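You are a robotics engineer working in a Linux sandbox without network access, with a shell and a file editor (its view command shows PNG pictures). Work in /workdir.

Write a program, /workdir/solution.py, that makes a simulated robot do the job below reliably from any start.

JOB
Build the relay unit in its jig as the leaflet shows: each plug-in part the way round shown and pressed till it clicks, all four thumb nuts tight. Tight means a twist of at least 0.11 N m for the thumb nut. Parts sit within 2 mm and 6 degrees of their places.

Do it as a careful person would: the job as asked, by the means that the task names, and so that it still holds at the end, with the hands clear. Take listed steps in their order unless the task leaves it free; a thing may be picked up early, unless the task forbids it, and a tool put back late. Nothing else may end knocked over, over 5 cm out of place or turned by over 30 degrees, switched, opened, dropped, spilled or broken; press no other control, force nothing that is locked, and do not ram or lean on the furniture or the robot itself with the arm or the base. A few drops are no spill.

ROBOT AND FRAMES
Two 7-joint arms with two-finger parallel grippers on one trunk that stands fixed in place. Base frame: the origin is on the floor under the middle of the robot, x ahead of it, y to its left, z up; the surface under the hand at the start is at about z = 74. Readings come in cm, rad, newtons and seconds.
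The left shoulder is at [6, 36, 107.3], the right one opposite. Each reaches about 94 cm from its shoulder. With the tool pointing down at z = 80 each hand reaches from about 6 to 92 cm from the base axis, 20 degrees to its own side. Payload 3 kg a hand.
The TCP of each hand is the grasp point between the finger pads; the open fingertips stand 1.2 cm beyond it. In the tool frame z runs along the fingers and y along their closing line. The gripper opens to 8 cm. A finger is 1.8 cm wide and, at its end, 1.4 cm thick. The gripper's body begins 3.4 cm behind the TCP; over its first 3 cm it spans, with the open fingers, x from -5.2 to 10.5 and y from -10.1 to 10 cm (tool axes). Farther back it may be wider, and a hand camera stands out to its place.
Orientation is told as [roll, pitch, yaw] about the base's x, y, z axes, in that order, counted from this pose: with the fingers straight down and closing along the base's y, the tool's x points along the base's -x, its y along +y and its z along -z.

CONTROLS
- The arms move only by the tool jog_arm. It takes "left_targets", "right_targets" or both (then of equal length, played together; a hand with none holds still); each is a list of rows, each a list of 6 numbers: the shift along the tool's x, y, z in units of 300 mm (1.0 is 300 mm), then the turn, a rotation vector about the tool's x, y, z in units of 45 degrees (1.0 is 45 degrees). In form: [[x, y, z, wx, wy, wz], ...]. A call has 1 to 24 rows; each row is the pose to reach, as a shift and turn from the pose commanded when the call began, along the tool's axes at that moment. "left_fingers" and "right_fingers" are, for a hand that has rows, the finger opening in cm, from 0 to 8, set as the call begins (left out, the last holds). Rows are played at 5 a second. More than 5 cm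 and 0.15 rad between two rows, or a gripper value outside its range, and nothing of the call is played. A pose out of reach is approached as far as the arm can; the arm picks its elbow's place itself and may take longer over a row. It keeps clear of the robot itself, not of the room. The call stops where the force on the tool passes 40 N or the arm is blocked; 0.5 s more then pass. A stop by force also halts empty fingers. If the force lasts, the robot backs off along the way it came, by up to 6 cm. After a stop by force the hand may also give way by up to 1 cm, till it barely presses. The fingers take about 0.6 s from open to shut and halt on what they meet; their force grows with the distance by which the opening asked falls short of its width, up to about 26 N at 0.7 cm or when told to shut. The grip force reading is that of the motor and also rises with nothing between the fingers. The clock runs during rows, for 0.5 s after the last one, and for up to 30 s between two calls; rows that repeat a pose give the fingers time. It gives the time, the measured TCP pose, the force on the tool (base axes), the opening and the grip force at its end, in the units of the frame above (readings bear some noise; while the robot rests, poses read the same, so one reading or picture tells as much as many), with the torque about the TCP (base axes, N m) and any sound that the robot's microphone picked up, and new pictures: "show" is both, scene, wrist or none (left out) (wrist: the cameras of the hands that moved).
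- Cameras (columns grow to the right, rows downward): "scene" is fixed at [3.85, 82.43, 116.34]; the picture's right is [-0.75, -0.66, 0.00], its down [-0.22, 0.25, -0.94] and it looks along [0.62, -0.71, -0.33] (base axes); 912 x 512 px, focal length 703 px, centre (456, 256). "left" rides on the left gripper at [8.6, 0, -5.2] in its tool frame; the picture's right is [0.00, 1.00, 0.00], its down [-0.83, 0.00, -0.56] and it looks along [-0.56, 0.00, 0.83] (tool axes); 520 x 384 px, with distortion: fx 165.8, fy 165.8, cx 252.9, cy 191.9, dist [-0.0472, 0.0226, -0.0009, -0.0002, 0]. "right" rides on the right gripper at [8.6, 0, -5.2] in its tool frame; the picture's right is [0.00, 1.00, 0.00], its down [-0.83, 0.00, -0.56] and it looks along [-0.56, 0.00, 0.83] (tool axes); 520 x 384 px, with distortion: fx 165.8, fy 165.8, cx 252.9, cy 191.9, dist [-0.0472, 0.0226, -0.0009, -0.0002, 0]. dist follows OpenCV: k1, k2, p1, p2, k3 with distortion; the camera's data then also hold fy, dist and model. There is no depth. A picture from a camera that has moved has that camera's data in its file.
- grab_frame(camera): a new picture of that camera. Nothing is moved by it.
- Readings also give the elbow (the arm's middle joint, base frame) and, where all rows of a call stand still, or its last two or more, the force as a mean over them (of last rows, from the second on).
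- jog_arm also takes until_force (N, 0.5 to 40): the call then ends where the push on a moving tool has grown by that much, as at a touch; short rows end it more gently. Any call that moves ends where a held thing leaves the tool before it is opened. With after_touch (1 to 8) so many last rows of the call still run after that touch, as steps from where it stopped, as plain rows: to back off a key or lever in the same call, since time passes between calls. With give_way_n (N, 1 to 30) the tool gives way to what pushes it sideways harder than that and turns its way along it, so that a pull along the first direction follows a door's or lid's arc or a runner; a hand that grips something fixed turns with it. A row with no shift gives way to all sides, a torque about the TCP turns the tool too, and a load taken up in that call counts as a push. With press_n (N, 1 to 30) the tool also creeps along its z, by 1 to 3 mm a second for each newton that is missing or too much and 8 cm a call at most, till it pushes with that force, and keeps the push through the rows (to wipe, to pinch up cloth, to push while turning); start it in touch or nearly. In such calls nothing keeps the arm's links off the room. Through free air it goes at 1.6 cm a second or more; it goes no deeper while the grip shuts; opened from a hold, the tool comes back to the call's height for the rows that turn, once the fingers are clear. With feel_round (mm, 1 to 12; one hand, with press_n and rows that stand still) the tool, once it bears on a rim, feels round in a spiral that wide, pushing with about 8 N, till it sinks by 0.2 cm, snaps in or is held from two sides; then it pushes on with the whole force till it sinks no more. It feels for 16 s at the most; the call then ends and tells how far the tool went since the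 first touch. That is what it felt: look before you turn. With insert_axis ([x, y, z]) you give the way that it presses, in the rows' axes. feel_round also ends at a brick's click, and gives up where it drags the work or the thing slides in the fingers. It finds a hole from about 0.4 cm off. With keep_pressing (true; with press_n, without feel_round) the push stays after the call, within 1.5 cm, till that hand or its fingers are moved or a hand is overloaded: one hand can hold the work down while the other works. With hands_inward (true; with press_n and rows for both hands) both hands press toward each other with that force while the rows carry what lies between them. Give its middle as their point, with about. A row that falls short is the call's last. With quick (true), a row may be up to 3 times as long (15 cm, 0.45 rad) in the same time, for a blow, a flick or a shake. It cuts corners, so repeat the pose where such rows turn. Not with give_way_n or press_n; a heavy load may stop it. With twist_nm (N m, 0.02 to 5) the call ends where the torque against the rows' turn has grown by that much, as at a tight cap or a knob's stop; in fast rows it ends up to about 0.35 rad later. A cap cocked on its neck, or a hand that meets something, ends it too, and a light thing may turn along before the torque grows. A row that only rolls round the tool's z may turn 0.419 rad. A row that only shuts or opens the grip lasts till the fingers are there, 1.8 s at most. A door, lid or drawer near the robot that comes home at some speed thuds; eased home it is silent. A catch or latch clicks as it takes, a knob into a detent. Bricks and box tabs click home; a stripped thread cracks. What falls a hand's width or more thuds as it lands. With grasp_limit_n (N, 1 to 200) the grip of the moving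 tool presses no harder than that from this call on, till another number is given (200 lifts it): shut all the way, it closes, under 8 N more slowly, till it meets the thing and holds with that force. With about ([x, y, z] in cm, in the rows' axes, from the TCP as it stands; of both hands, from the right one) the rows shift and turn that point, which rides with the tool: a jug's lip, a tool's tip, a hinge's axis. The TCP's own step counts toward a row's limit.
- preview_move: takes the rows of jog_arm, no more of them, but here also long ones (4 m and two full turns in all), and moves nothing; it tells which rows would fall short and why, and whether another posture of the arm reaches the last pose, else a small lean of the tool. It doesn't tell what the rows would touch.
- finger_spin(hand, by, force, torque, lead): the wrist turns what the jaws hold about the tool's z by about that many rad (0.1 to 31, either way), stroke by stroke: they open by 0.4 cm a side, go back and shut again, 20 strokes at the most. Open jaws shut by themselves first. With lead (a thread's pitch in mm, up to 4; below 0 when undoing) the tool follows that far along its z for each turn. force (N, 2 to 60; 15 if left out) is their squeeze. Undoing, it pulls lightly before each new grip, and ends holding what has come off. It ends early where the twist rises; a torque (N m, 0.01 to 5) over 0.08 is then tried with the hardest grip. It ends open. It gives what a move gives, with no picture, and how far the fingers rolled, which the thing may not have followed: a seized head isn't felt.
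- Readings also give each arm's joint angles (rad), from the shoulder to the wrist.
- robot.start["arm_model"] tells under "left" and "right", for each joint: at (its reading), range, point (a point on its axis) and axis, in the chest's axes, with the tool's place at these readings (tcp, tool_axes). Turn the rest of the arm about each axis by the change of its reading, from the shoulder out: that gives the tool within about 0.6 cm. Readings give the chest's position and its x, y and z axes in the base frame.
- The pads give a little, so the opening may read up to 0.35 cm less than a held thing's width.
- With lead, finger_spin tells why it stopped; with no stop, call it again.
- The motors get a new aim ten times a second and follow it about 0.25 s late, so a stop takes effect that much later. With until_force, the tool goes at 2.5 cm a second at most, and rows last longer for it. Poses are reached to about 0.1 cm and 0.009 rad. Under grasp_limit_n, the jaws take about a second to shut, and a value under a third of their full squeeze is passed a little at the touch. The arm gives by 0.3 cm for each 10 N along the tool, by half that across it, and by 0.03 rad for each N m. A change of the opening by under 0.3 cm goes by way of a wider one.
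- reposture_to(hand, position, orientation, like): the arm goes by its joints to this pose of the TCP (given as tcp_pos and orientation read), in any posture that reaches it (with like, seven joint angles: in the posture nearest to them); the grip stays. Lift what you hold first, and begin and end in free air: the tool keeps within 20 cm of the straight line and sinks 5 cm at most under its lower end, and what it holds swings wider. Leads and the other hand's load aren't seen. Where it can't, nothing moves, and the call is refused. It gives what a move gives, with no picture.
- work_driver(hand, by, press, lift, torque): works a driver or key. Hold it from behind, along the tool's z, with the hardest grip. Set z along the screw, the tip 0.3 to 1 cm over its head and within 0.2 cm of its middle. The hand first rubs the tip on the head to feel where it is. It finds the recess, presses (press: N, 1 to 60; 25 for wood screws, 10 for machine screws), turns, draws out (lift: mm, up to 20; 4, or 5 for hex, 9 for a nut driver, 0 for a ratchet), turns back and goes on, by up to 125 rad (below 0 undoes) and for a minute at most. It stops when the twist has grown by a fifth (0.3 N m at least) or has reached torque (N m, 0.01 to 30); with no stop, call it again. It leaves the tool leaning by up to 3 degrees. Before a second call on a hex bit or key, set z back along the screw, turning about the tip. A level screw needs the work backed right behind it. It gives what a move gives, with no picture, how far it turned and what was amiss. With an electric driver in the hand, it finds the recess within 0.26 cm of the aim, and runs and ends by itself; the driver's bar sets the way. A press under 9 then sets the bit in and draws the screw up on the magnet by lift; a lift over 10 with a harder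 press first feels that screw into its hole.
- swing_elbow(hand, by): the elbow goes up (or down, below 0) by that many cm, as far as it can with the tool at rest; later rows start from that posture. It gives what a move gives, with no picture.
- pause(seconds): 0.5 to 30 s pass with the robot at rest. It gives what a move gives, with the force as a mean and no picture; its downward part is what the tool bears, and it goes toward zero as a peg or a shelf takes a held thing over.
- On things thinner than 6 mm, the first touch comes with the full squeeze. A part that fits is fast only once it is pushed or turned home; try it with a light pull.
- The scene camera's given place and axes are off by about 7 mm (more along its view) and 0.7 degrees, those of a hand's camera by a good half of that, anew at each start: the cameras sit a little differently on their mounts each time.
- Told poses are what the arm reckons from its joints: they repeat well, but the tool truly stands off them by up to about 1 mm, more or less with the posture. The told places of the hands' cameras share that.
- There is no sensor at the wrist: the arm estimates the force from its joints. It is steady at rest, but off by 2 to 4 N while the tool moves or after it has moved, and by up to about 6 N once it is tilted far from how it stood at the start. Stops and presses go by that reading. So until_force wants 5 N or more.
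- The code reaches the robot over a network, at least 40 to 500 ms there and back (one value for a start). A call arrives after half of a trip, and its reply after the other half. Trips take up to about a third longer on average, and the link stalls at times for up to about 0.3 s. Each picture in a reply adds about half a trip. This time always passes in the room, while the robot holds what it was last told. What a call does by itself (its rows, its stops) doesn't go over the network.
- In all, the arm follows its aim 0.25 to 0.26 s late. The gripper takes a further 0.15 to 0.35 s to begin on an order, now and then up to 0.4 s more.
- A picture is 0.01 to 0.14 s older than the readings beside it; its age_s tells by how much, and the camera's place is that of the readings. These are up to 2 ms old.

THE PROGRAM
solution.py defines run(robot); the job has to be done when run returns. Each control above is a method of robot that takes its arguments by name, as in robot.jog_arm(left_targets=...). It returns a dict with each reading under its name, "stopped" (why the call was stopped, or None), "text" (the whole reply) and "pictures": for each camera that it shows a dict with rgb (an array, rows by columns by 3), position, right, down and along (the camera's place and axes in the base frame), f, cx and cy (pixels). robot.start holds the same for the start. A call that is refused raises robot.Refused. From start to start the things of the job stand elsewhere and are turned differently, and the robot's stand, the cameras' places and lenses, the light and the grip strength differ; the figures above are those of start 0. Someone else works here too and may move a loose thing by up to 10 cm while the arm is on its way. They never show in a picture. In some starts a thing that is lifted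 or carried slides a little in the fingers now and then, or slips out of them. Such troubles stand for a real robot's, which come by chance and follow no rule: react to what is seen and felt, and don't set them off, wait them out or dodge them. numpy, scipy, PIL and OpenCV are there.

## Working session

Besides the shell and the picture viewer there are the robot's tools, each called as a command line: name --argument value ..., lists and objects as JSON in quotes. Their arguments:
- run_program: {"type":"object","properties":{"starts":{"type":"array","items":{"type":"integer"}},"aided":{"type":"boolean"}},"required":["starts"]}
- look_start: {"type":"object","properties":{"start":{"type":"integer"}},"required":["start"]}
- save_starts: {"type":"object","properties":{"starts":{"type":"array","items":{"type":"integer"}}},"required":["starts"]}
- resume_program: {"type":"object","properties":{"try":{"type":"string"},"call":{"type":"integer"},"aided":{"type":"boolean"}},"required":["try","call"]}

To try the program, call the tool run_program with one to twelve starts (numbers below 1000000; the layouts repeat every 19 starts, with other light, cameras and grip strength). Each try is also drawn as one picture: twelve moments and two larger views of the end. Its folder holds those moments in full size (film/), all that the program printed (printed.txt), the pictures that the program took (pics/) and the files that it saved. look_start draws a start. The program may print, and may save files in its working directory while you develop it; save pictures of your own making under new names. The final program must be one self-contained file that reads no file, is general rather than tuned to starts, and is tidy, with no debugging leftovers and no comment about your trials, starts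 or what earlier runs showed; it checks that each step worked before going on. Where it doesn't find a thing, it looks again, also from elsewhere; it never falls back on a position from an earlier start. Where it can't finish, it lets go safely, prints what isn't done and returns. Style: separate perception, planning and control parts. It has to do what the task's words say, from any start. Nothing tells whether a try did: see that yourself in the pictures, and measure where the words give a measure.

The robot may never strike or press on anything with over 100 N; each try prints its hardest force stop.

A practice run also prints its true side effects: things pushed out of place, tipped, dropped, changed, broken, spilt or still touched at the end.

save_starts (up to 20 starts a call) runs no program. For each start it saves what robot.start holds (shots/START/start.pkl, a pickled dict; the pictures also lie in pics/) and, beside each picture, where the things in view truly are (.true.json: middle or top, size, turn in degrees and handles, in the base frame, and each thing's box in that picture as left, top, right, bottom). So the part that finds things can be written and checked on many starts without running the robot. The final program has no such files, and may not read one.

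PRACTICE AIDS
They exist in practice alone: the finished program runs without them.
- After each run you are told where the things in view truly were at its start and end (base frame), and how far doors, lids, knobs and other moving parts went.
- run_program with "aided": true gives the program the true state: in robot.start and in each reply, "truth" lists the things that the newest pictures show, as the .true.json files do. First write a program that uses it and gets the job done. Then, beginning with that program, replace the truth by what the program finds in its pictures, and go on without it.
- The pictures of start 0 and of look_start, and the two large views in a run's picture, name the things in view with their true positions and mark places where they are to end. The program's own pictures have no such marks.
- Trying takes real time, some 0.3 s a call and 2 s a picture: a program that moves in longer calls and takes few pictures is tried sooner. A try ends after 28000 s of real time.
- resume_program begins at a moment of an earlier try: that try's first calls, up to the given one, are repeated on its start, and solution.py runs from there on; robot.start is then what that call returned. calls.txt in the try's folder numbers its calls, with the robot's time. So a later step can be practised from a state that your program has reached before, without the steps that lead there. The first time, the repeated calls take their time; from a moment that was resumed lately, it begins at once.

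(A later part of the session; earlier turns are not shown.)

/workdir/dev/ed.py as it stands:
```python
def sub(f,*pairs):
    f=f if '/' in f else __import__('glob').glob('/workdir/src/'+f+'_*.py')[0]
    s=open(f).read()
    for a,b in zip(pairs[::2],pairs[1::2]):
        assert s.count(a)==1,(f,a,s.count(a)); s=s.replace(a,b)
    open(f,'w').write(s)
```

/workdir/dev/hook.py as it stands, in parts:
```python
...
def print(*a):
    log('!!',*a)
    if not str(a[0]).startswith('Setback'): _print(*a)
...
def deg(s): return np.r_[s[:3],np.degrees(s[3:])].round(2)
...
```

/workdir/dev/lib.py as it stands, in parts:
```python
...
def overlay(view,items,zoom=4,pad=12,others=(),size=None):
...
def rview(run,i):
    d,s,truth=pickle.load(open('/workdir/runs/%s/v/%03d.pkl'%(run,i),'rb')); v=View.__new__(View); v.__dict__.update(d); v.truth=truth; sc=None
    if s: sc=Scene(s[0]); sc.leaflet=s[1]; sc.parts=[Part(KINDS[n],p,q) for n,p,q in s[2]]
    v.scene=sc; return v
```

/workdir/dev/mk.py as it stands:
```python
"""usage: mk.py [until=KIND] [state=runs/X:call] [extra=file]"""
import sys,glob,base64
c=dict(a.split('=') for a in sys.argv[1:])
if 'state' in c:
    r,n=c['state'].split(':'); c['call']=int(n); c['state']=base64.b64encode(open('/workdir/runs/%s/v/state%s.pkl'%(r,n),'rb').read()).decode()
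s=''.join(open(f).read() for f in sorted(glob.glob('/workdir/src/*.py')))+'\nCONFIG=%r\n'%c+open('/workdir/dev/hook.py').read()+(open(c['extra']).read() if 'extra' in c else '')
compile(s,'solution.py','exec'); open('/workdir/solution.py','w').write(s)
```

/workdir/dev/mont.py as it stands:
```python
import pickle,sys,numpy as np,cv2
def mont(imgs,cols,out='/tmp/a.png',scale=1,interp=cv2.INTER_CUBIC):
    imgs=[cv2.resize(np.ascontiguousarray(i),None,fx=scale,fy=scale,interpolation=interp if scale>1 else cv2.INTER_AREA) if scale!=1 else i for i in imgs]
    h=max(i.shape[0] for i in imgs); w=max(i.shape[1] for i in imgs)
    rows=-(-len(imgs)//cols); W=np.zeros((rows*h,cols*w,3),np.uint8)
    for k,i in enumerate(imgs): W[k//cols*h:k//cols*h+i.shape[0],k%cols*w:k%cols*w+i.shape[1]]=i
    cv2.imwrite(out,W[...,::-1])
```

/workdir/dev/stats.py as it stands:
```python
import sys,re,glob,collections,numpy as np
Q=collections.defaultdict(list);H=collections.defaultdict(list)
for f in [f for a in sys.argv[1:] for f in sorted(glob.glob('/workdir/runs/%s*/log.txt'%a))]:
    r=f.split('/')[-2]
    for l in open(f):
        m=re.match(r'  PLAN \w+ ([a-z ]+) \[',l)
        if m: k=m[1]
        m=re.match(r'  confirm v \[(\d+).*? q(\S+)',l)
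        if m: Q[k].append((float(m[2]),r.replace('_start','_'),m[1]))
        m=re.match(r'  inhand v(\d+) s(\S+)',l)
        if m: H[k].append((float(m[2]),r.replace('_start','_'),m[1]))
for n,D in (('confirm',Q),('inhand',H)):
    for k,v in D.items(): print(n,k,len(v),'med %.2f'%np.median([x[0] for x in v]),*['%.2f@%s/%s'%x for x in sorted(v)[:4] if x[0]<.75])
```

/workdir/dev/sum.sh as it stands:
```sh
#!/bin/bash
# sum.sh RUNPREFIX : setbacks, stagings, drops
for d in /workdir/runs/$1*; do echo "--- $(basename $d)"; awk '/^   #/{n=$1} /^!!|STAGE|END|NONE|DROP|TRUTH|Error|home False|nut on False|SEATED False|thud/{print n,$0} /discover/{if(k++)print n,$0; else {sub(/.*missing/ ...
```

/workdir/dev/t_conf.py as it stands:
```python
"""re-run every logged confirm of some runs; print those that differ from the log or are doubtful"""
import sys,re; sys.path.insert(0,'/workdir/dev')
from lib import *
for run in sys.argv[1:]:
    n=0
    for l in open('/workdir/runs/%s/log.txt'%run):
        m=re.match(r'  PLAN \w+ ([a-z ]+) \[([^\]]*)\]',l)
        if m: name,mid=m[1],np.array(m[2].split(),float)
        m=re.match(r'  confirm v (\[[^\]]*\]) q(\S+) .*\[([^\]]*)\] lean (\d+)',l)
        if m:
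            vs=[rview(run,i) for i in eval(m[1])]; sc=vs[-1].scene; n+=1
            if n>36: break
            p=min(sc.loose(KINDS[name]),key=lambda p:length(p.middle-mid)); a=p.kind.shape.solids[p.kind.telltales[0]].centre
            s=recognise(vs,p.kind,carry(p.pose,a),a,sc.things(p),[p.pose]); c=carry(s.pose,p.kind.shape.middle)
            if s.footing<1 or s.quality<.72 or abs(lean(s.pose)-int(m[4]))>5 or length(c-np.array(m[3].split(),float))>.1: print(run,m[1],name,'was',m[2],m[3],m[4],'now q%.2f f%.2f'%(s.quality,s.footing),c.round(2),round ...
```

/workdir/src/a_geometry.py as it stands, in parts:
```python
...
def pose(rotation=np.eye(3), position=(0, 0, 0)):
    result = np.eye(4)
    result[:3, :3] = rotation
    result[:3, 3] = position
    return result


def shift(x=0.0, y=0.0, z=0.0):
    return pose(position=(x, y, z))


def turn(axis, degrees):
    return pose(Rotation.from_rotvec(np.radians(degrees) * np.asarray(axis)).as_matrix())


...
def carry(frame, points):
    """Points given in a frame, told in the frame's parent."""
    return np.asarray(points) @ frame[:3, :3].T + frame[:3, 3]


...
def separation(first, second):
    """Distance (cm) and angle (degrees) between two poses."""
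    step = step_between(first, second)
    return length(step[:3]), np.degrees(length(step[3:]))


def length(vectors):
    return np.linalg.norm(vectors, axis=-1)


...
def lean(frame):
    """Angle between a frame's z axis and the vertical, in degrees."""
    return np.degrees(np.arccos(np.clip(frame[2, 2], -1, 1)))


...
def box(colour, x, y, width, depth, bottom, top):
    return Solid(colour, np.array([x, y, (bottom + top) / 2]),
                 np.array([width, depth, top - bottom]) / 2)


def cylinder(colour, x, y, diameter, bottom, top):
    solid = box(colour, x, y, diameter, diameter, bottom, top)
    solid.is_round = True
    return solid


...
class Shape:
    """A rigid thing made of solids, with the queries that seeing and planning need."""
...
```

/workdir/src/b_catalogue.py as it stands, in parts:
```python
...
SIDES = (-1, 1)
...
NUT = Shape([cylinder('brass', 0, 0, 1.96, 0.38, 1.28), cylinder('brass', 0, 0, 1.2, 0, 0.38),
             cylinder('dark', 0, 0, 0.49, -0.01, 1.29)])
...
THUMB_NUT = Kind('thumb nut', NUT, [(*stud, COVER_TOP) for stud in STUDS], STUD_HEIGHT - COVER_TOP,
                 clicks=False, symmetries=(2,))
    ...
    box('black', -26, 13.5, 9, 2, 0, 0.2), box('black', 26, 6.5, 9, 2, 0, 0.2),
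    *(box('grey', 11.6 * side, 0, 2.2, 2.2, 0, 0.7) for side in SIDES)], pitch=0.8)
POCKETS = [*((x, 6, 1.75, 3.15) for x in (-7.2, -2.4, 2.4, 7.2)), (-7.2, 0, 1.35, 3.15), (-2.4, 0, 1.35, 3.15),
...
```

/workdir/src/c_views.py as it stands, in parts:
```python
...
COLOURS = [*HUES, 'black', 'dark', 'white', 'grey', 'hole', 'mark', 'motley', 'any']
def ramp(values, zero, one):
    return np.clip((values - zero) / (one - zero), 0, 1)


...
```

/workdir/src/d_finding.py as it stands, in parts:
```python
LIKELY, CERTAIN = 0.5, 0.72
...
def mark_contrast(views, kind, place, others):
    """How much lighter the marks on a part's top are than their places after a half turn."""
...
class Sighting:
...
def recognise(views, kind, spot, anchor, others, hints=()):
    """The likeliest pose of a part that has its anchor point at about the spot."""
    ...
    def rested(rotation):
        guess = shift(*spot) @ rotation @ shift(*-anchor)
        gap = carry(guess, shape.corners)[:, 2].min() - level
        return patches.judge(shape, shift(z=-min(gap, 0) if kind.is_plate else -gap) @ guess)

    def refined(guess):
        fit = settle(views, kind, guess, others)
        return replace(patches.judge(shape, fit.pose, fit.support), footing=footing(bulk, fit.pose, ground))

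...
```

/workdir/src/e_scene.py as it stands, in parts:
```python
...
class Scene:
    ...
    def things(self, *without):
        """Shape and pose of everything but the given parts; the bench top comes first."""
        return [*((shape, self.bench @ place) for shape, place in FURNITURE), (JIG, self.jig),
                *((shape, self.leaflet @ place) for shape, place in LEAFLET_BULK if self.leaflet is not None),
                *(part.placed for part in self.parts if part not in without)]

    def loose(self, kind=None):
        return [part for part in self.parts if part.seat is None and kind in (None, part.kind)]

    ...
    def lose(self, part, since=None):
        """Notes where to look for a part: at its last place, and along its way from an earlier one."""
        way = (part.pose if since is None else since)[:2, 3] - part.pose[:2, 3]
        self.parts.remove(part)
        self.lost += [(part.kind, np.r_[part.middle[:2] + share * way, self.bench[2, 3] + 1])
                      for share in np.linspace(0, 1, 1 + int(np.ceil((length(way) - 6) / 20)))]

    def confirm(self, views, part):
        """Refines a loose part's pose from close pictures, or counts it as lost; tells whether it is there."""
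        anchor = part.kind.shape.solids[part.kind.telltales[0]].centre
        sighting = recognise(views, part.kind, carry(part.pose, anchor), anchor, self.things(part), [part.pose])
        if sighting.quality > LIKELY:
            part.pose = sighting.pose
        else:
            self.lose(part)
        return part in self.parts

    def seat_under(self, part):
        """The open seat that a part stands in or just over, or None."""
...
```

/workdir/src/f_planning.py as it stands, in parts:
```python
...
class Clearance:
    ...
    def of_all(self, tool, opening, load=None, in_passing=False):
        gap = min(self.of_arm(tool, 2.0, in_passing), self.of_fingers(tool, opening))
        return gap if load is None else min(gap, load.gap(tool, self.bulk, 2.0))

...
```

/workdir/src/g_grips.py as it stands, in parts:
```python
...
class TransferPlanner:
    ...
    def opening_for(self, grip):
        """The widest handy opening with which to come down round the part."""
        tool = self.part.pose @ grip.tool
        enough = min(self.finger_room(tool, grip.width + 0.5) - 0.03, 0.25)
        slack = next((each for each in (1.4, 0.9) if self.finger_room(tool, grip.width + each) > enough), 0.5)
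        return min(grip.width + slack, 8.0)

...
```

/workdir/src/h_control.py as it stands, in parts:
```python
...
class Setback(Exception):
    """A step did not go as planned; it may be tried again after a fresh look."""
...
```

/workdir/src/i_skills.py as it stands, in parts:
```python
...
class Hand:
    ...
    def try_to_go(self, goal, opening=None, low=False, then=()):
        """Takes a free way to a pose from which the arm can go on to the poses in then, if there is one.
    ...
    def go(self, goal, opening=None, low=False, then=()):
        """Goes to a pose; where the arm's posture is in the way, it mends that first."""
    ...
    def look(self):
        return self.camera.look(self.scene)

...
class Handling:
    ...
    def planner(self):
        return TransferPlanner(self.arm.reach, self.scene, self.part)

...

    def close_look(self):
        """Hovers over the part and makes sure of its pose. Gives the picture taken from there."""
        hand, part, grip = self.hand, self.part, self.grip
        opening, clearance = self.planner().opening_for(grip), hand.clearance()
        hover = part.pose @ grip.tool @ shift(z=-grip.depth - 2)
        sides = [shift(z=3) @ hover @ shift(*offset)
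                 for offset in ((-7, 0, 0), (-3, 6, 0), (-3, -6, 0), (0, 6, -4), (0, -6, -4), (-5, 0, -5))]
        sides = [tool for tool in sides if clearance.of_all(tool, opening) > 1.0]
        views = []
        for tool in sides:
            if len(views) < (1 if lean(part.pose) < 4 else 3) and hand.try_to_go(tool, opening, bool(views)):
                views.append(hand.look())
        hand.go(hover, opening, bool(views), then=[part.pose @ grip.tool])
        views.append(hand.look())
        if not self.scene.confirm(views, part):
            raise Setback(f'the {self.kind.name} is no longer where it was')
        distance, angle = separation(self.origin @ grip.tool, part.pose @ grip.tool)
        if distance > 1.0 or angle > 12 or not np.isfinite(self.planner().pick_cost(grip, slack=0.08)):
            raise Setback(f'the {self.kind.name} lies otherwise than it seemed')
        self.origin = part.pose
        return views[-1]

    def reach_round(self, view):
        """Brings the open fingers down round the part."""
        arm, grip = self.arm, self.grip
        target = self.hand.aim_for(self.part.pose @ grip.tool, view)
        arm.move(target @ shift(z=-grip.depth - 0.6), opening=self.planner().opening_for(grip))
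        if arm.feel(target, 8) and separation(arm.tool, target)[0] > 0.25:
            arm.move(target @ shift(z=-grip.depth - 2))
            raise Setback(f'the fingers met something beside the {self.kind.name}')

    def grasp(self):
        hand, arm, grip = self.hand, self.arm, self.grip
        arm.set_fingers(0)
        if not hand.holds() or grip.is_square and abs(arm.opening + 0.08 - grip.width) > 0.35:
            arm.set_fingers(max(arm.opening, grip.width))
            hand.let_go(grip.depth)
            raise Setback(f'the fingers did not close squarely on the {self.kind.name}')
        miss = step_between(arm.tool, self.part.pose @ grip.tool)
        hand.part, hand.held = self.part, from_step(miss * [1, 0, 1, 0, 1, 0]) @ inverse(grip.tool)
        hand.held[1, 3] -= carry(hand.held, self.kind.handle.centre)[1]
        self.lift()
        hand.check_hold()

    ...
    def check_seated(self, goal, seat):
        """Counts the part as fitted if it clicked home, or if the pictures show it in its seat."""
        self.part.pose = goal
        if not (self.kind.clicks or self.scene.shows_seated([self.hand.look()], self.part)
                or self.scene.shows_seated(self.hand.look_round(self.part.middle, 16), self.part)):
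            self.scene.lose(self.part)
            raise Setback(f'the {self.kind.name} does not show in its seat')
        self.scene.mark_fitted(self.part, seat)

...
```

```bash
cd /workdir && cat > /tmp/e.py <<'E'
import sys,re; sys.path.insert(0,'/workdir/dev')
from ed import sub
sub('c','''    fitting = np.where(''','''    inner, outer = profiles[:, :-8].sum(2), profiles[:, 8:].sum(2)
    change += 3 * (inner - outer) / (inner + outer + 30) * np.diff(1.0 * (codes == COLOURS.index('black')))
    fitting = np.where(''')
sub('d','''        gap = carry(guess, shape.corners)[:, 2].min() - level
''','''        gap = carry(guess, bulk.points)[:, 2].min() - level
''','''    if best.merit > 0:
''','''    if 0.25 < best.quality < 0.8 and not kind.is_plate:
        propped = [rested(turn(turn(Z, bearing)[:3, 0], angle) @ pose(each.pose[:3, :3]))
                   for each in strongest(guesses, 3) for bearing in range(0, 360, 45) for angle in (22, 45)]
        best = max([best, *(refined(climb(patches, shape, each.pose).pose) for each in strongest(propped, 3))],
                   key=lambda each: each.merit)
    if best.merit > 0:
''','''    if mark_contrast(views, kind, best.pose, others) < 0:
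        best.pose = best.pose @ turn(Z, 180)
''','''    contrast = mark_contrast(views, kind, best.pose, others)
    best.pose = best.pose @ turn(Z, 180 if contrast < 0 else 0)
    best.support += 0.1 * ramp(contrast, 0.5, 1.0)
''','''def climb(''','''def strongest(sightings, count):
    return sorted(sightings, key=lambda each: -each.gain)[:count]


def climb(''')
E
python3 /tmp/e.py; grep -n -A4 '^def turn' src/a_geometry.py; (python3 dev/t_conf.py 015_start15 015_start11 015_start5 014_start2 015_start1 > /tmp/o1 2>&1 & python3 dev/t_conf.py 014_start4 015_start8 015_start9 015_start13 015_start3 >/tmp/o2 2>&1; wait; cat /tmp/o1 /tmp/o2 | sed 's/  */ /g' | grep -v '014_start2.*55\.[56]')
```

```text
35:def turn(axis, degrees):
36-    return pose(Rotation.from_rotvec(np.radians(degrees) * np.asarray(axis)).as_matrix())
37-
38-
39-def inverse(frame):
015_start15 [56, 57] power converter was 0.45 50.23 19.49 75.81 0 now q0.75 f1.00 [50.29 19.54 75.73] 3
015_start15 [124, 125] thumb nut was 0.55 64.31 -22.51 74.72 0 now q0.65 f1.00 [ 64.29 -22.67 74.93] 19
015_start11 [80, 81, 82, 83] spacer was 0.62 62.76 -18.39 74.71 95 now q0.63 f0.40 [ 62.76 -18.39 74.71] 95
015_start11 [87, 88, 89, 90] spacer was 0.60 60.91 -20.21 74.68 94 now q0.60 f0.40 [ 60.91 -20.21 74.68] 94
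014_start2 [87, 88] thumb nut was 0.25 47.36 -19.31 74.64 0 now q0.18 f1.00 [ 47.16 -19.3 75.15] 73
014_start2 [112, 113] thumb nut was 0.81 46.58 -15.62 74.21 0 now q0.94 f1.00 [ 46.56 -15.62 74.62] 180
014_start4 [52, 53] power converter was 0.27 45.72 7.61 75.64 0 now q0.27 f1.00 [45.75 7.6 75.5 ] 1
014_start4 [71, 72, 73, 74] terminal plug was 0.81 70.58 21.49 74.49 10 now q0.85 f1.00 [70.92 21.51 74.74] 90
014_start4 [79, 80, 81, 82] terminal plug was 0.80 70.67 21.48 74.45 0 now q0.82 f1.00 [70.88 21.49 74.74] 90
014_start4 [85, 86, 87, 88] terminal plug was 0.84 70.62 21.48 74.44 8 now q0.85 f1.00 [70.92 21.52 74.74] 90
014_start4 [89, 90, 91, 92] terminal plug was 0.84 70.48 21.44 74.41 14 now q0.85 f1.00 [70.83 21.47 74.72] 90
014_start4 [102, 103, 104, 105] terminal plug was 0.81 46.65 -4.13 74.45 0 now q0.88 f1.00 [46.84 -4.22 74.75] 90
014_start4 [106, 107] terminal plug was 0.91 46.45 -4.09 74.4 8 now q0.96 f1.00 [46.71 -4.22 74.73] 90
```

```bash
cd /workdir && cat > /tmp/t.py <<'E'
import sys; sys.path.insert(0,'/workdir/dev')
from lib import *
vs=[rview('015_start15',i) for i in (121,122,123,124,125)]; sc=vs[-1].scene
p=min(sc.loose(THUMB_NUT),key=lambda p:length(p.middle-(64.3,-22.5,74.7))); a=NUT.solids[0].centre; ims=[]
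for V in (vs[3:],vs[:3],vs):
    s=recognise(V,p.kind,carry(p.pose,a),a,sc.things(p),[p.pose]); print(s.quality,s.gain,lean(s.pose),carry(s.pose,NUT.middle))
ims=[overlay(v,[(NUT,s.pose)],size=210,pad=9) for v in vs[1:]]
TAB=Shape([box('grey',11.6,0,2.2,2.2,0,.2),cylinder('grey',11.7,0,1.0,.2,.45)],.25)
for r,i in (('014_start2',119),('015_start11',87)):
    v=rview(r,i); ims.append(overlay(v,[(TAB,v.scene.bench)],size=210,pad=7))
mont(ims,6)
E
python3 /tmp/t.py
```

```text
0.6474512013496401 3.5775036839828815 18.623074020630735 [ 64.291 -22.674  74.927]
0.8765371994205788 3.911181283342593 47.74577397149095 [ 64.369 -22.403  74.756]
0.8605702002457022 6.19013304471269 47.0221669923795 [ 64.357 -22.403  74.826]
```

View /tmp/a.png

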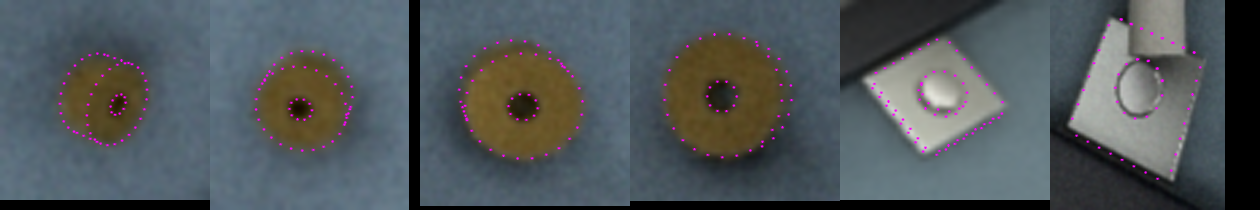

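```bash
cd /workdir && cat > /tmp/e.py <<'E'
import sys,re; sys.path.insert(0,'/workdir/dev')
from ed import sub
sub('b',"    *(box('grey', 11.6 * side, 0, 2.2, 2.2, 0, 0.7) for side in SIDES)], pitch=0.8)","""    *(box('grey', 11.6 * side, 0, 2.2, 2.3, -1, 0.22) for side in SIDES),
    *(cylinder('grey', 11.7 * side, 0, 0.9, 0.22, 0.45) for side in SIDES)], pitch=0.8)""")
sub('e','''    def confirm(self, views, part):
        """Refines a loose part's pose from close pictures, or counts it as lost; tells whether it is there."""
''','''    def confirm(self, views, part):
        """Refines a loose part's pose from close pictures, and tells how sure it is that the part is there."""
''','''        else:
            self.lose(part)
        return part in self.parts
''','''        return sighting.quality

    def doubt(self, point):
        """Gives up the poses of the loose parts round a point, so that they are looked for anew."""
        for part in self.loose():
            if length(part.middle - point) < 12:
                self.lose(part)
''')
s=open('/workdir/src/i_skills.py').read()
a,b=s.index('    def close_look(self):'),s.index('        distance, angle = separation(self.origin @ grip.tool')
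s=s[:a]+'''    def hover(self, side_looks):
        """Comes to just over the part, with pictures from some places beside that and, last, from there."""
        hand, tool = self.hand, self.part.pose @ self.grip.tool
        opening, clearance = self.planner().opening_for(self.grip), hand.clearance()
        above, views = tool @ shift(z=-self.grip.depth - 2), []
        for offset in ((-7, 0, 0), (-3, 6, 0), (-3, -6, 0), (0, 6, -4), (0, -6, -4), (-5, 0, -5)):
            beside = shift(z=3) @ above @ shift(*offset)
            if (len(views) < side_looks and clearance.of_all(beside, opening) > 1.0
                    and hand.try_to_go(beside, opening, bool(views))):
                views.append(hand.look())
        hand.go(above, opening, bool(views), then=[tool])
        return [*views, hand.look()]

    def close_look(self):
        """Hovers over the part and makes sure of its pose. Gives the picture taken from there."""
        part, grip = self.part, self.grip
        for side_looks in (1, 3) if lean(part.pose) < 4 else (3,):
            part.pose = self.origin
            views = self.hover(side_looks)
            quality = self.scene.confirm(views, part)
            if not 0.3 < quality < CERTAIN:
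                break
        if quality < LIKELY:
            self.scene.lose(part)
            raise Setback(f'the {self.kind.name} is no longer where it was')
'''+s[b:]
open('/workdir/src/i_skills.py','w').write(s)
sub('i','''            raise Setback(f'the fingers met''','''            self.scene.doubt(self.part.middle)
            raise Setback(f'the fingers met''','''            raise Setback(f'the fingers did not close''','''            self.scene.lose(self.part)
            raise Setback(f'the fingers did not close''')
E
python3 /tmp/e.py; python3 dev/mk.py drop=0.55 nospin=1 cap=1800; (python3 dev/t_find.py 0 1 2 3 4 5 6 8 > /tmp/o1 2>&1 & python3 dev/t_find.py 9 11 12 13 14 15 17 >/tmp/o2 2>&1; wait; cat /tmp/o1 /tmp/o2 | grep -vE 'leaflet| t [0-9]')
```

```text
1 BAD power converter [89.5  7.  75.4] m0.45 s0.91 lean8 [0.1 0.1 0.1] 4 0
3  guard cover [ 65.6 -37.2  75.6] m0.43 s0.84 lean4
3  red fuse [56.8 20.3 75.8] m0.31 s0.62 lean0
5 BAD thumb nut [ 46.1 -35.9  74.9] m0.30 s0.73 lean90
8 BAD thumb nut [ 63.1 -18.3  74.7] m0.41 s0.81 lean22
15 BAD thumb nut [ 47.9 -11.6  74.6] m0.43 s0.91 lean13
```

run_program --starts '[6,7,10,12,16,18,14,2]' --aided true

```text
start 6: the program ran to its end; ended at 1779 s after 1059 calls; force stops 0; side effects: none; picture: runs/016_start6/film.png
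truly, at the start (base frame, cm): main board middle [79.7, 28.2, 76.4], turned 168.0 degrees; long spacer middle [54.8, -25.6, 76.5], turned -161.0 degrees; long spacer middle [73.8, -41.6, 76.0], turned 128.0 degrees; long spacer middle [73.0, 1.1, 76.0], turned 48.0 degrees; long spacer middle [50.6, -23.2, 76.5], turned -127.0 degrees; guard cover middle [67.1, -26.8, 76.0], turned -96.0 degrees; plug-in relay middle [45.5, 7.7, 75.5], turned -114.0 degrees; plug-in relay middle [72.8, 7.7, 75.5], turned -152.0 degrees; plug-in relay middle [55.9, 36.7, 74.6], turned 71.0 degrees; plug-in relay middle [64.8, 41.0, 75.5], turned 172.0 degrees; red fuse middle [40.5, 31.7, 75.3], turned 103.0 degrees; yellow fuse middle [30.5, 11.7, 75.3], turned 29.0 degrees; logic card middle [55.8, 22.6, 76.2], turned -90.0 degrees; power converter middle [33.3, 5.0, 75.3], turned 15.0 degrees; terminal plug middle [59.9, 19.6, 75.7], turned 14.0 degrees; terminal plug middle [39.3, -11.9, 75.2], turned -30.0 degrees
truly, at the end (base frame, cm): main board middle [60.4, -1.1, 77.5], turned -90.0 degrees; long spacer middle [54.8, -25.6, 76.5], turned -161.0 degrees; long spacer middle [73.8, -41.6, 76.0], turned 128.0 degrees; long spacer middle [73.0, 1.1, 76.0], turned 48.0 degrees; long spacer middle [50.6, -23.2, 76.5], turned -127.0 degrees; guard cover middle [67.1, -26.8, 76.0], turned -96.0 degrees; plug-in relay middle [63.5, -2.6, 78.0], turned -90.0 degrees; plug-in relay middle [63.5, 3.4, 78.0], turned -90.0 degrees; plug-in relay middle [63.5, 0.4, 78.0], turned -90.0 degrees; plug-in relay middle [63.5, -5.6, 78.0], turned -90.0 degrees; red fuse middle [59.6, 2.6, 77.8], turned 90.0 degrees; yellow fuse middle [59.6, 5.3, 77.8], turned -90.0 degrees; logic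 card middle [59.6, -4.7, 78.2], turned -90.0 degrees; power converter middle [59.6, -7.6, 77.8], turned -91.0 degrees; terminal plug middle [57.3, -0.6, 77.7], turned -104.0 degrees; terminal plug middle [44.3, -1.1, 75.2], turned 180.0 degrees
Stopped: a terminal plug could not be fitted. Not fitted: 2 x terminal plug, 4 x spacer, 1 x guard cover, 4 x thumb nut.

start 7: the program ran to its end; ended at 1598 s after 862 calls; force stops 0; side effects: none; picture: runs/016_start7/film.png
truly, at the start (base frame, cm): main board middle [84.3, 18.1, 76.2], turned 158.0 degrees; long spacer middle [74.3, 1.8, 76.0], turned 64.0 degrees; long spacer middle [43.0, -8.5, 76.0], turned 167.0 degrees; long spacer middle [64.7, -17.9, 76.0], turned -172.0 degrees; long spacer middle [54.3, -19.0, 76.0], turned -97.0 degrees; guard cover middle [67.5, -30.8, 76.0], turned -96.0 degrees; plug-in relay middle [43.4, 17.8, 75.5], turned -158.0 degrees; plug-in relay middle [61.4, 33.4, 75.5], turned -179.0 degrees; plug-in relay middle [71.8, -3.9, 75.5], turned -43.0 degrees; plug-in relay middle [51.9, 30.7, 75.5], turned -94.0 degrees; red fuse middle [69.8, 10.6, 75.3], turned 49.0 degrees; yellow fuse middle [72.4, -9.4, 75.3], turned -136.0 degrees; logic card middle [55.8, 17.6, 76.2], turned -90.0 degrees; power converter middle [31.4, 22.1, 75.3], turned -125.0 degrees; terminal plug middle [48.3, -9.9, 75.2], turned -140.0 degrees; terminal plug middle [46.4, 7.2, 75.2], turned 95.0 degrees
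truly, at the end (base frame, cm): main board middle [60.4, -6.0, 77.5], turned -90.0 degrees; long spacer middle [74.3, 1.8, 76.0], turned 64.0 degrees; long spacer middle [43.0, -8.5, 76.0], turned 167.0 degrees; long spacer middle [64.7, -17.9, 76.0], turned -172.0 degrees; long spacer middle [54.3, -19.0, 76.0], turned -97.0 degrees; guard cover middle [67.5, -30.8, 76.0], turned -96.0 degrees; plug-in relay middle [63.5, -10.5, 78.0], turned -89.0 degrees; plug-in relay middle [63.5, -4.5, 78.0], turned -90.0 degrees; plug-in relay middle [63.5, -7.5, 78.0], turned -90.0 degrees; plug-in relay middle [63.5, -1.5, 78.0], turned -90.0 degrees; red fuse middle [59.6, -2.3, 77.8], turned 91.0 degrees; yellow fuse middle [59.6, 0.4, 77.8], turned 90.0 degrees; logic card middle [35.3, 2.2, 74.3], turned 91.0 degrees; power converter middle [59.6, -12.5, 77.8], turned -90.0 degrees; terminal plug middle [48.3, -9.9, 75.2], turned -140.0 degrees; terminal plug middle [46.4, 7.2, 75.2], turned 95.0 degrees
Stopped: a logic card could not be fitted. Not fitted: 1 x logic card, 2 x terminal plug, 4 x spacer, 1 x guard cover, 4 x thumb nut.

start 10: the program ran to its end; ended at 1943 s after 1146 calls; force stops 0; side effects: ru spacer0 is still touched; picture: runs/016_start10/film.png
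truly, at the start (base frame, cm): main board middle [74.6, 27.0, 76.4], turned -170.0 degrees; long spacer middle [64.6, -28.2, 76.0], turned 137.0 degrees; long spacer middle [55.3, -34.5, 76.0], turned -51.0 degrees; long spacer middle [71.0, -2.6, 76.0], turned 20.0 degrees; long spacer middle [75.3, -19.6, 76.0], turned 88.0 degrees; guard cover middle [65.3, -15.7, 76.0], turned 92.0 degrees; plug-in relay middle [47.0, 13.6, 75.5], turned -76.0 degrees; plug-in relay middle [61.5, 45.0, 75.5], turned -180.0 degrees; plug-in relay middle [72.4, 6.4, 75.5], turned 110.0 degrees; plug-in relay middle [34.7, 21.5, 75.5], turned 13.0 degrees; red fuse middle [58.3, 25.1, 75.8], turned 85.0 degrees; yellow fuse middle [51.4, 12.1, 75.3], turned -139.0 degrees; logic card middle [55.8, 27.6, 76.2], turned -90.0 degrees; power converter middle [50.5, 3.0, 75.3], turned -131.0 degrees; terminal plug middle [70.6, 14.8, 75.2], turned 176.0 degrees; terminal plug middle [39.1, 40.7, 75.2], turned -95.0 degrees
truly, at the end (base frame, cm): main board middle [60.4, 4.0, 77.5], turned -90.0 degrees; long spacer middle [64.9, 11.1, 78.2], turned 126.0 degrees; long spacer middle [55.7, 11.8, 78.2], turned -144.0 degrees; long spacer middle [55.7, -3.7, 78.2], turned 25.0 degrees; long spacer middle [64.9, -3.0, 78.2], turned -161.0 degrees; guard cover middle [65.3, -15.7, 76.0], turned 92.0 degrees; plug-in relay middle [63.5, -0.5, 78.0], turned -90.0 degrees; plug-in relay middle [63.5, 5.5, 78.0], turned -90.0 degrees; plug-in relay middle [63.5, 2.5, 78.0], turned -90.0 degrees; plug-in relay middle [63.5, 8.5, 78.0], turned -90.0 degrees; red fuse middle [59.6, 7.7, 77.8], turned 91.0 degrees; yellow fuse middle [59.6, 10.4, 77.8], turned -90.0 degrees; logic card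 middle [59.6, 0.4, 78.2], turned -90.0 degrees; power converter middle [59.6, -2.5, 77.8], turned -90.0 degrees; terminal plug middle [56.0, 7.2, 77.7], turned -90.0 degrees; terminal plug middle [56.0, 0.8, 77.7], turned -90.0 degrees
dev: time cap

start 12: the program ran to its end; ended at 1632 s after 993 calls; force stops 0; side effects: none; picture: runs/016_start12/film.png
truly, at the start (base frame, cm): main board middle [85.5, 17.2, 76.1], turned 15.0 degrees; long spacer middle [61.8, -35.3, 76.0], turned -67.0 degrees; long spacer middle [44.7, -5.3, 76.0], turned -125.0 degrees; long spacer middle [71.7, -31.1, 76.0], turned -114.0 degrees; long spacer middle [47.7, -1.0, 76.0], turned 105.0 degrees; guard cover middle [36.4, -29.1, 75.0], turned -88.0 degrees; plug-in relay middle [52.8, 8.2, 75.5], turned 56.0 degrees; plug-in relay middle [40.3, 1.2, 75.5], turned 162.0 degrees; plug-in relay middle [77.1, 33.5, 75.5], turned -84.0 degrees; plug-in relay middle [72.6, 8.4, 75.5], turned -22.0 degrees; red fuse middle [42.8, 12.2, 75.3], turned 165.0 degrees; yellow fuse middle [51.3, -11.3, 75.3], turned -41.0 degrees; logic card middle [55.8, 17.6, 76.2], turned -90.0 degrees; power converter middle [47.3, 5.1, 75.3], turned -139.0 degrees; terminal plug middle [34.9, -1.5, 75.2], turned 76.0 degrees; terminal plug middle [60.6, 8.5, 74.7], turned -23.0 degrees
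truly, at the end (base frame, cm): main board middle [60.4, -6.1, 77.5], turned -90.0 degrees; long spacer middle [65.0, -13.1, 78.2], turned -15.0 degrees; long spacer middle [55.7, -13.9, 78.2], turned -157.0 degrees; long spacer middle [64.9, 1.1, 78.2], turned 20.0 degrees; long spacer middle [55.6, 1.7, 78.2], turned 139.0 degrees; guard cover middle [60.3, -6.1, 81.2], turned -90.0 degrees; plug-in relay middle [63.5, -4.5, 78.0], turned -90.0 degrees; plug-in relay middle [63.5, -10.5, 78.0], turned -90.0 degrees; plug-in relay middle [63.5, -7.5, 78.0], turned -90.0 degrees; plug-in relay middle [63.4, -1.5, 78.0], turned -90.0 degrees; red fuse middle [59.5, -2.4, 77.8], turned -90.0 degrees; yellow fuse middle [59.5, 0.3, 77.8], turned 90.0 degrees; logic card middle [59.6, -9.7, 78.2], turned -90.0 degrees; power converter middle [59.6, -12.6, 77.8], turned -90.0 degrees; terminal plug middle [55.9, -2.9, 77.7], turned -90.0 degrees; terminal plug middle [56.0, -9.3, 77.7], turned -90.0 degrees
The relay unit is built.

start 16: the program ran to its end; ended at 1120 s after 746 calls; force stops 0; side effects: none; picture: runs/016_start16/film.png
truly, at the start (base frame, cm): main board middle [79.4, 17.3, 76.5], turned -67.0 degrees; long spacer middle [64.6, -56.6, 76.0], turned 38.0 degrees; long spacer middle [44.9, -14.3, 76.0], turned -118.0 degrees; long spacer middle [60.2, -49.0, 76.0], turned 175.0 degrees; long spacer middle [50.1, -24.4, 76.0], turned 91.0 degrees; guard cover middle [68.6, -44.1, 75.9], turned 90.0 degrees; plug-in relay middle [47.7, 14.9, 76.0], turned 48.0 degrees; plug-in relay middle [72.9, -1.1, 75.5], turned -30.0 degrees; plug-in relay middle [48.0, 8.0, 76.0], turned -41.0 degrees; plug-in relay middle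 [38.4, -16.7, 75.5], turned -68.0 degrees; red fuse middle [60.3, 2.4, 75.6], turned -3.0 degrees; yellow fuse middle [66.3, 32.9, 75.3], turned -81.0 degrees; logic card middle [55.8, 12.6, 76.2], turned -90.0 degrees; power converter middle [46.1, -2.6, 75.3], turned -126.0 degrees; terminal plug middle [39.3, -7.0, 75.2], turned 16.0 degrees; terminal plug middle [33.0, 16.6, 75.2], turned 129.0 degrees
truly, at the end (base frame, cm): main board middle [60.4, -11.1, 77.5], turned -90.0 degrees; long spacer middle [64.6, -56.6, 76.0], turned 38.0 degrees; long spacer middle [45.5, -19.7, 74.6], turned -169.0 degrees; long spacer middle [60.2, -49.0, 76.0], turned 175.0 degrees; long spacer middle [50.1, -24.4, 76.0], turned 91.0 degrees; guard cover middle [68.6, -44.1, 75.9], turned 90.0 degrees; plug-in relay middle [63.5, -12.6, 78.0], turned -90.0 degrees; plug-in relay middle [63.5, -15.6, 78.0], turned -90.0 degrees; plug-in relay middle [63.5, -9.6, 78.0], turned -90.0 degrees; plug-in relay middle [63.5, -6.6, 78.0], turned -90.0 degrees; red fuse middle [59.6, -7.4, 77.8], turned -90.0 degrees; yellow fuse middle [59.6, -4.7, 77.8], turned -90.0 degrees; logic card middle [55.8, 12.6, 76.2], turned -90.0 degrees; power converter middle [48.0, -6.8, 75.3], turned 150.0 degrees; terminal plug middle [39.3, -7.0, 75.2], turned 16.0 degrees; terminal plug middle [33.0, 16.6, 75.2], turned 129.0 degrees
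Stopped: a power converter could not be fitted. Not fitted: 1 x power converter, 1 x logic card, 2 x terminal plug, 4 x spacer, 1 x guard cover, 4 x thumb nut.

start 18: the program ran to its end; ended at 1894 s after 1134 calls; force stops 0; side effects: ru spacer0 is still touched; picture: runs/016_start18/film.png
truly, at the start (base frame, cm): main board middle [67.4, 35.5, 75.8], turned -173.0 degrees; long spacer middle [76.8, -20.0, 76.0], turned 54.0 degrees; long spacer middle [80.5, -27.1, 76.0], turned 85.0 degrees; long spacer middle [50.4, -45.0, 76.0], turned -84.0 degrees; long spacer middle [47.1, -22.5, 76.0], turned 14.0 degrees; guard cover middle [71.3, -32.2, 76.0], turned -84.0 degrees; plug-in relay middle [41.8, 6.9, 75.5], turned 21.0 degrees; plug-in relay middle [46.6, 23.0, 75.5], turned 66.0 degrees; plug-in relay middle [77.2, 9.0, 75.5], turned 28.0 degrees; plug-in relay middle [52.2, -11.6, 75.5], turned 143.0 degrees; red fuse middle [56.4, 19.0, 75.8], turned 155.0 degrees; yellow fuse middle [51.7, 1.6, 75.3], turned -125.0 degrees; logic card middle [60.8, 17.6, 76.2], turned -90.0 degrees; power converter middle [49.4, -3.9, 75.3], turned -21.0 degrees; terminal plug middle [72.2, 18.7, 74.7], turned 116.0 degrees; terminal plug middle [52.6, 32.8, 74.7], turned -167.0 degrees
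truly, at the end (base frame, cm): main board middle [65.3, -6.0, 77.5], turned -90.0 degrees; long spacer middle [69.9, 1.1, 82.0], turned 101.0 degrees; long spacer middle [80.5, -27.1, 76.0], turned 85.0 degrees; long spacer middle [50.4, -45.0, 76.0], turned -84.0 degrees; long spacer middle [47.1, -22.5, 76.0], turned 14.0 degrees; guard cover middle [71.3, -32.2, 76.0], turned -84.0 degrees; plug-in relay middle [68.4, -4.5, 78.0], turned -90.0 degrees; plug-in relay middle [68.4, -10.5, 78.0], turned -90.0 degrees; plug-in relay middle [68.4, -7.5, 78.0], turned -90.0 degrees; plug-in relay middle [68.4, -1.5, 78.0], turned -91.0 degrees; red fuse middle [64.5, -2.3, 77.8], turned 90.0 degrees; yellow fuse middle [64.5, 0.4, 77.8], turned 90.0 degrees; logic card middle [64.5, -9.6, 78.2], turned -90.0 degrees; power converter middle [64.5, -12.5, 77.8], turned -90.0 degrees; terminal plug middle [60.9, -2.8, 77.7], turned -90.0 degrees; terminal plug middle [60.9, -9.2, 77.7], turned -90.0 degrees
dev: time cap

start 14: the program ran to its end; ended at 1366 s after 771 calls; force stops 0; side effects: none; picture: runs/016_start14/film.png
truly, at the start (base frame, cm): main board middle [77.1, 30.4, 76.5], turned -105.0 degrees; long spacer middle [73.4, -9.6, 76.0], turned 53.0 degrees; long spacer middle [49.3, -2.7, 76.0], turned 164.0 degrees; long spacer middle [42.8, -35.6, 76.0], turned -175.0 degrees; long spacer middle [42.1, -9.6, 76.0], turned -41.0 degrees; guard cover middle [67.1, -27.7, 76.0], turned 96.0 degrees; plug-in relay middle [65.6, 20.0, 75.7], turned 108.0 degrees; plug-in relay middle [53.4, 39.9, 75.5], turned 77.0 degrees; plug-in relay middle [61.9, 42.1, 75.5], turned 33.0 degrees; plug-in relay middle [45.8, 7.0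, 75.5], turned 138.0 degrees; red fuse middle [41.0, 8.8, 75.3], turned 125.0 degrees; yellow fuse middle [74.3, 4.9, 75.3], turned -170.0 degrees; logic card middle [55.8, 22.6, 76.2], turned -90.0 degrees; power converter middle [37.6, -4.2, 75.3], turned 160.0 degrees; terminal plug middle [58.1, 32.3, 75.7], turned 95.0 degrees; terminal plug middle [34.5, 9.7, 75.2], turned -4.0 degrees
truly, at the end (base frame, cm): main board middle [60.4, -1.0, 77.5], turned -90.0 degrees; long spacer middle [64.9, 6.2, 78.2], turned 70.0 degrees; long spacer middle [55.8, -8.7, 78.2], turned -9.0 degrees; long spacer middle [55.8, 6.8, 78.2], turned -175.0 degrees; long spacer middle [65.0, -8.1, 78.2], turned -55.0 degrees; guard cover middle [60.3, -0.9, 81.2], turned -90.0 degrees; plug-in relay middle [63.5, 3.5, 78.0], turned -90.0 degrees; plug-in relay middle [63.5, -5.5, 78.0], turned -90.0 degrees; plug-in relay middle [63.5, -2.5, 78.0], turned -90.0 degrees; plug-in relay middle [63.5, 0.5, 78.0], turned -90.0 degrees; red fuse middle [59.6, 2.7, 77.8], turned -90.0 degrees; yellow fuse middle [59.6, 5.4, 77.8], turned 90.0 degrees; logic card middle [59.6, -4.6, 78.2], turned -90.0 degrees; power converter middle [59.6, -7.5, 77.8], turned -90.0 degrees; terminal plug middle [56.0, -4.2, 77.7], turned -90.0 degrees; terminal plug middle [56.0, 2.2, 77.7], turned -90.0 degrees
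The relay unit is built.

start 2: the program ran to its end; ended at 1463 s after 730 calls; force stops 0; side effects: ru relay3 is still touched; picture: runs/016_start2/film.png
truly, at the start (base frame, cm): main board middle [69.5, 29.0, 75.5], turned -22.0 degrees; long spacer middle [56.2, -25.1, 76.0], turned 25.0 degrees; long spacer middle [37.2, -36.2, 76.0], turned 109.0 degrees; long spacer middle [77.1, -45.8, 76.0], turned -37.0 degrees; long spacer middle [41.9, -48.6, 76.0], turned 166.0 degrees; guard cover middle [66.4, -35.3, 76.0], turned -90.0 degrees; plug-in relay middle [36.7, 7.7, 75.5], turned -175.0 degrees; plug-in relay middle [42.6, 0.5, 75.5], turned -179.0 degrees; plug-in relay middle [71.1, -8.8, 75.5], turned 76.0 degrees; plug-in relay middle [81.3, 15.1, 75.5], turned 33.0 degrees; red fuse middle [35.4, 13.1, 75.3], turned -86.0 degrees; yellow fuse middle [51.6, -12.8, 75.3], turned 7.0 degrees; logic card middle [55.8, 12.6, 76.2], turned -90.0 degrees; power converter middle [42.0, -6.0, 75.3], turned 162.0 degrees; terminal plug middle [51.1, -2.6, 75.3], turned -152.0 degrees; terminal plug middle [37.2, 29.1, 75.2], turned -159.0 degrees
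truly, at the end (base frame, cm): main board middle [60.4, -11.1, 77.5], turned -90.0 degrees; long spacer middle [56.2, -25.1, 76.0], turned 25.0 degrees; long spacer middle [37.2, -36.2, 76.0], turned 109.0 degrees; long spacer middle [77.1, -45.8, 76.0], turned -37.0 degrees; long spacer middle [41.9, -48.6, 76.0], turned 166.0 degrees; guard cover middle [66.4, -35.3, 76.0], turned -90.0 degrees; plug-in relay middle [63.4, -6.5, 78.0], turned -90.0 degrees; plug-in relay middle [63.5, -9.5, 78.0], turned -89.0 degrees; plug-in relay middle [63.5, -15.5, 78.0], turned -90.0 degrees; plug-in relay middle [35.0, -8.2, 75.6], turned 120.0 degrees; red fuse middle [35.4, 13.1, 75.3], turned -86.0 degrees; yellow fuse middle [51.6, -12.8, 75.3], turned 7.0 degrees; power converter middle [42.0, -6.0, 75.3], turned 162.0 degrees; terminal plug middle [51.1, -2.6, 75.3], turned -152.0 degrees; terminal plug middle [37.2, 29.1, 75.2], turned -159.0 degrees; thumb nut middle [31.7, -31.1, 74.6], turned 180.0 degrees
dev: time cap
```

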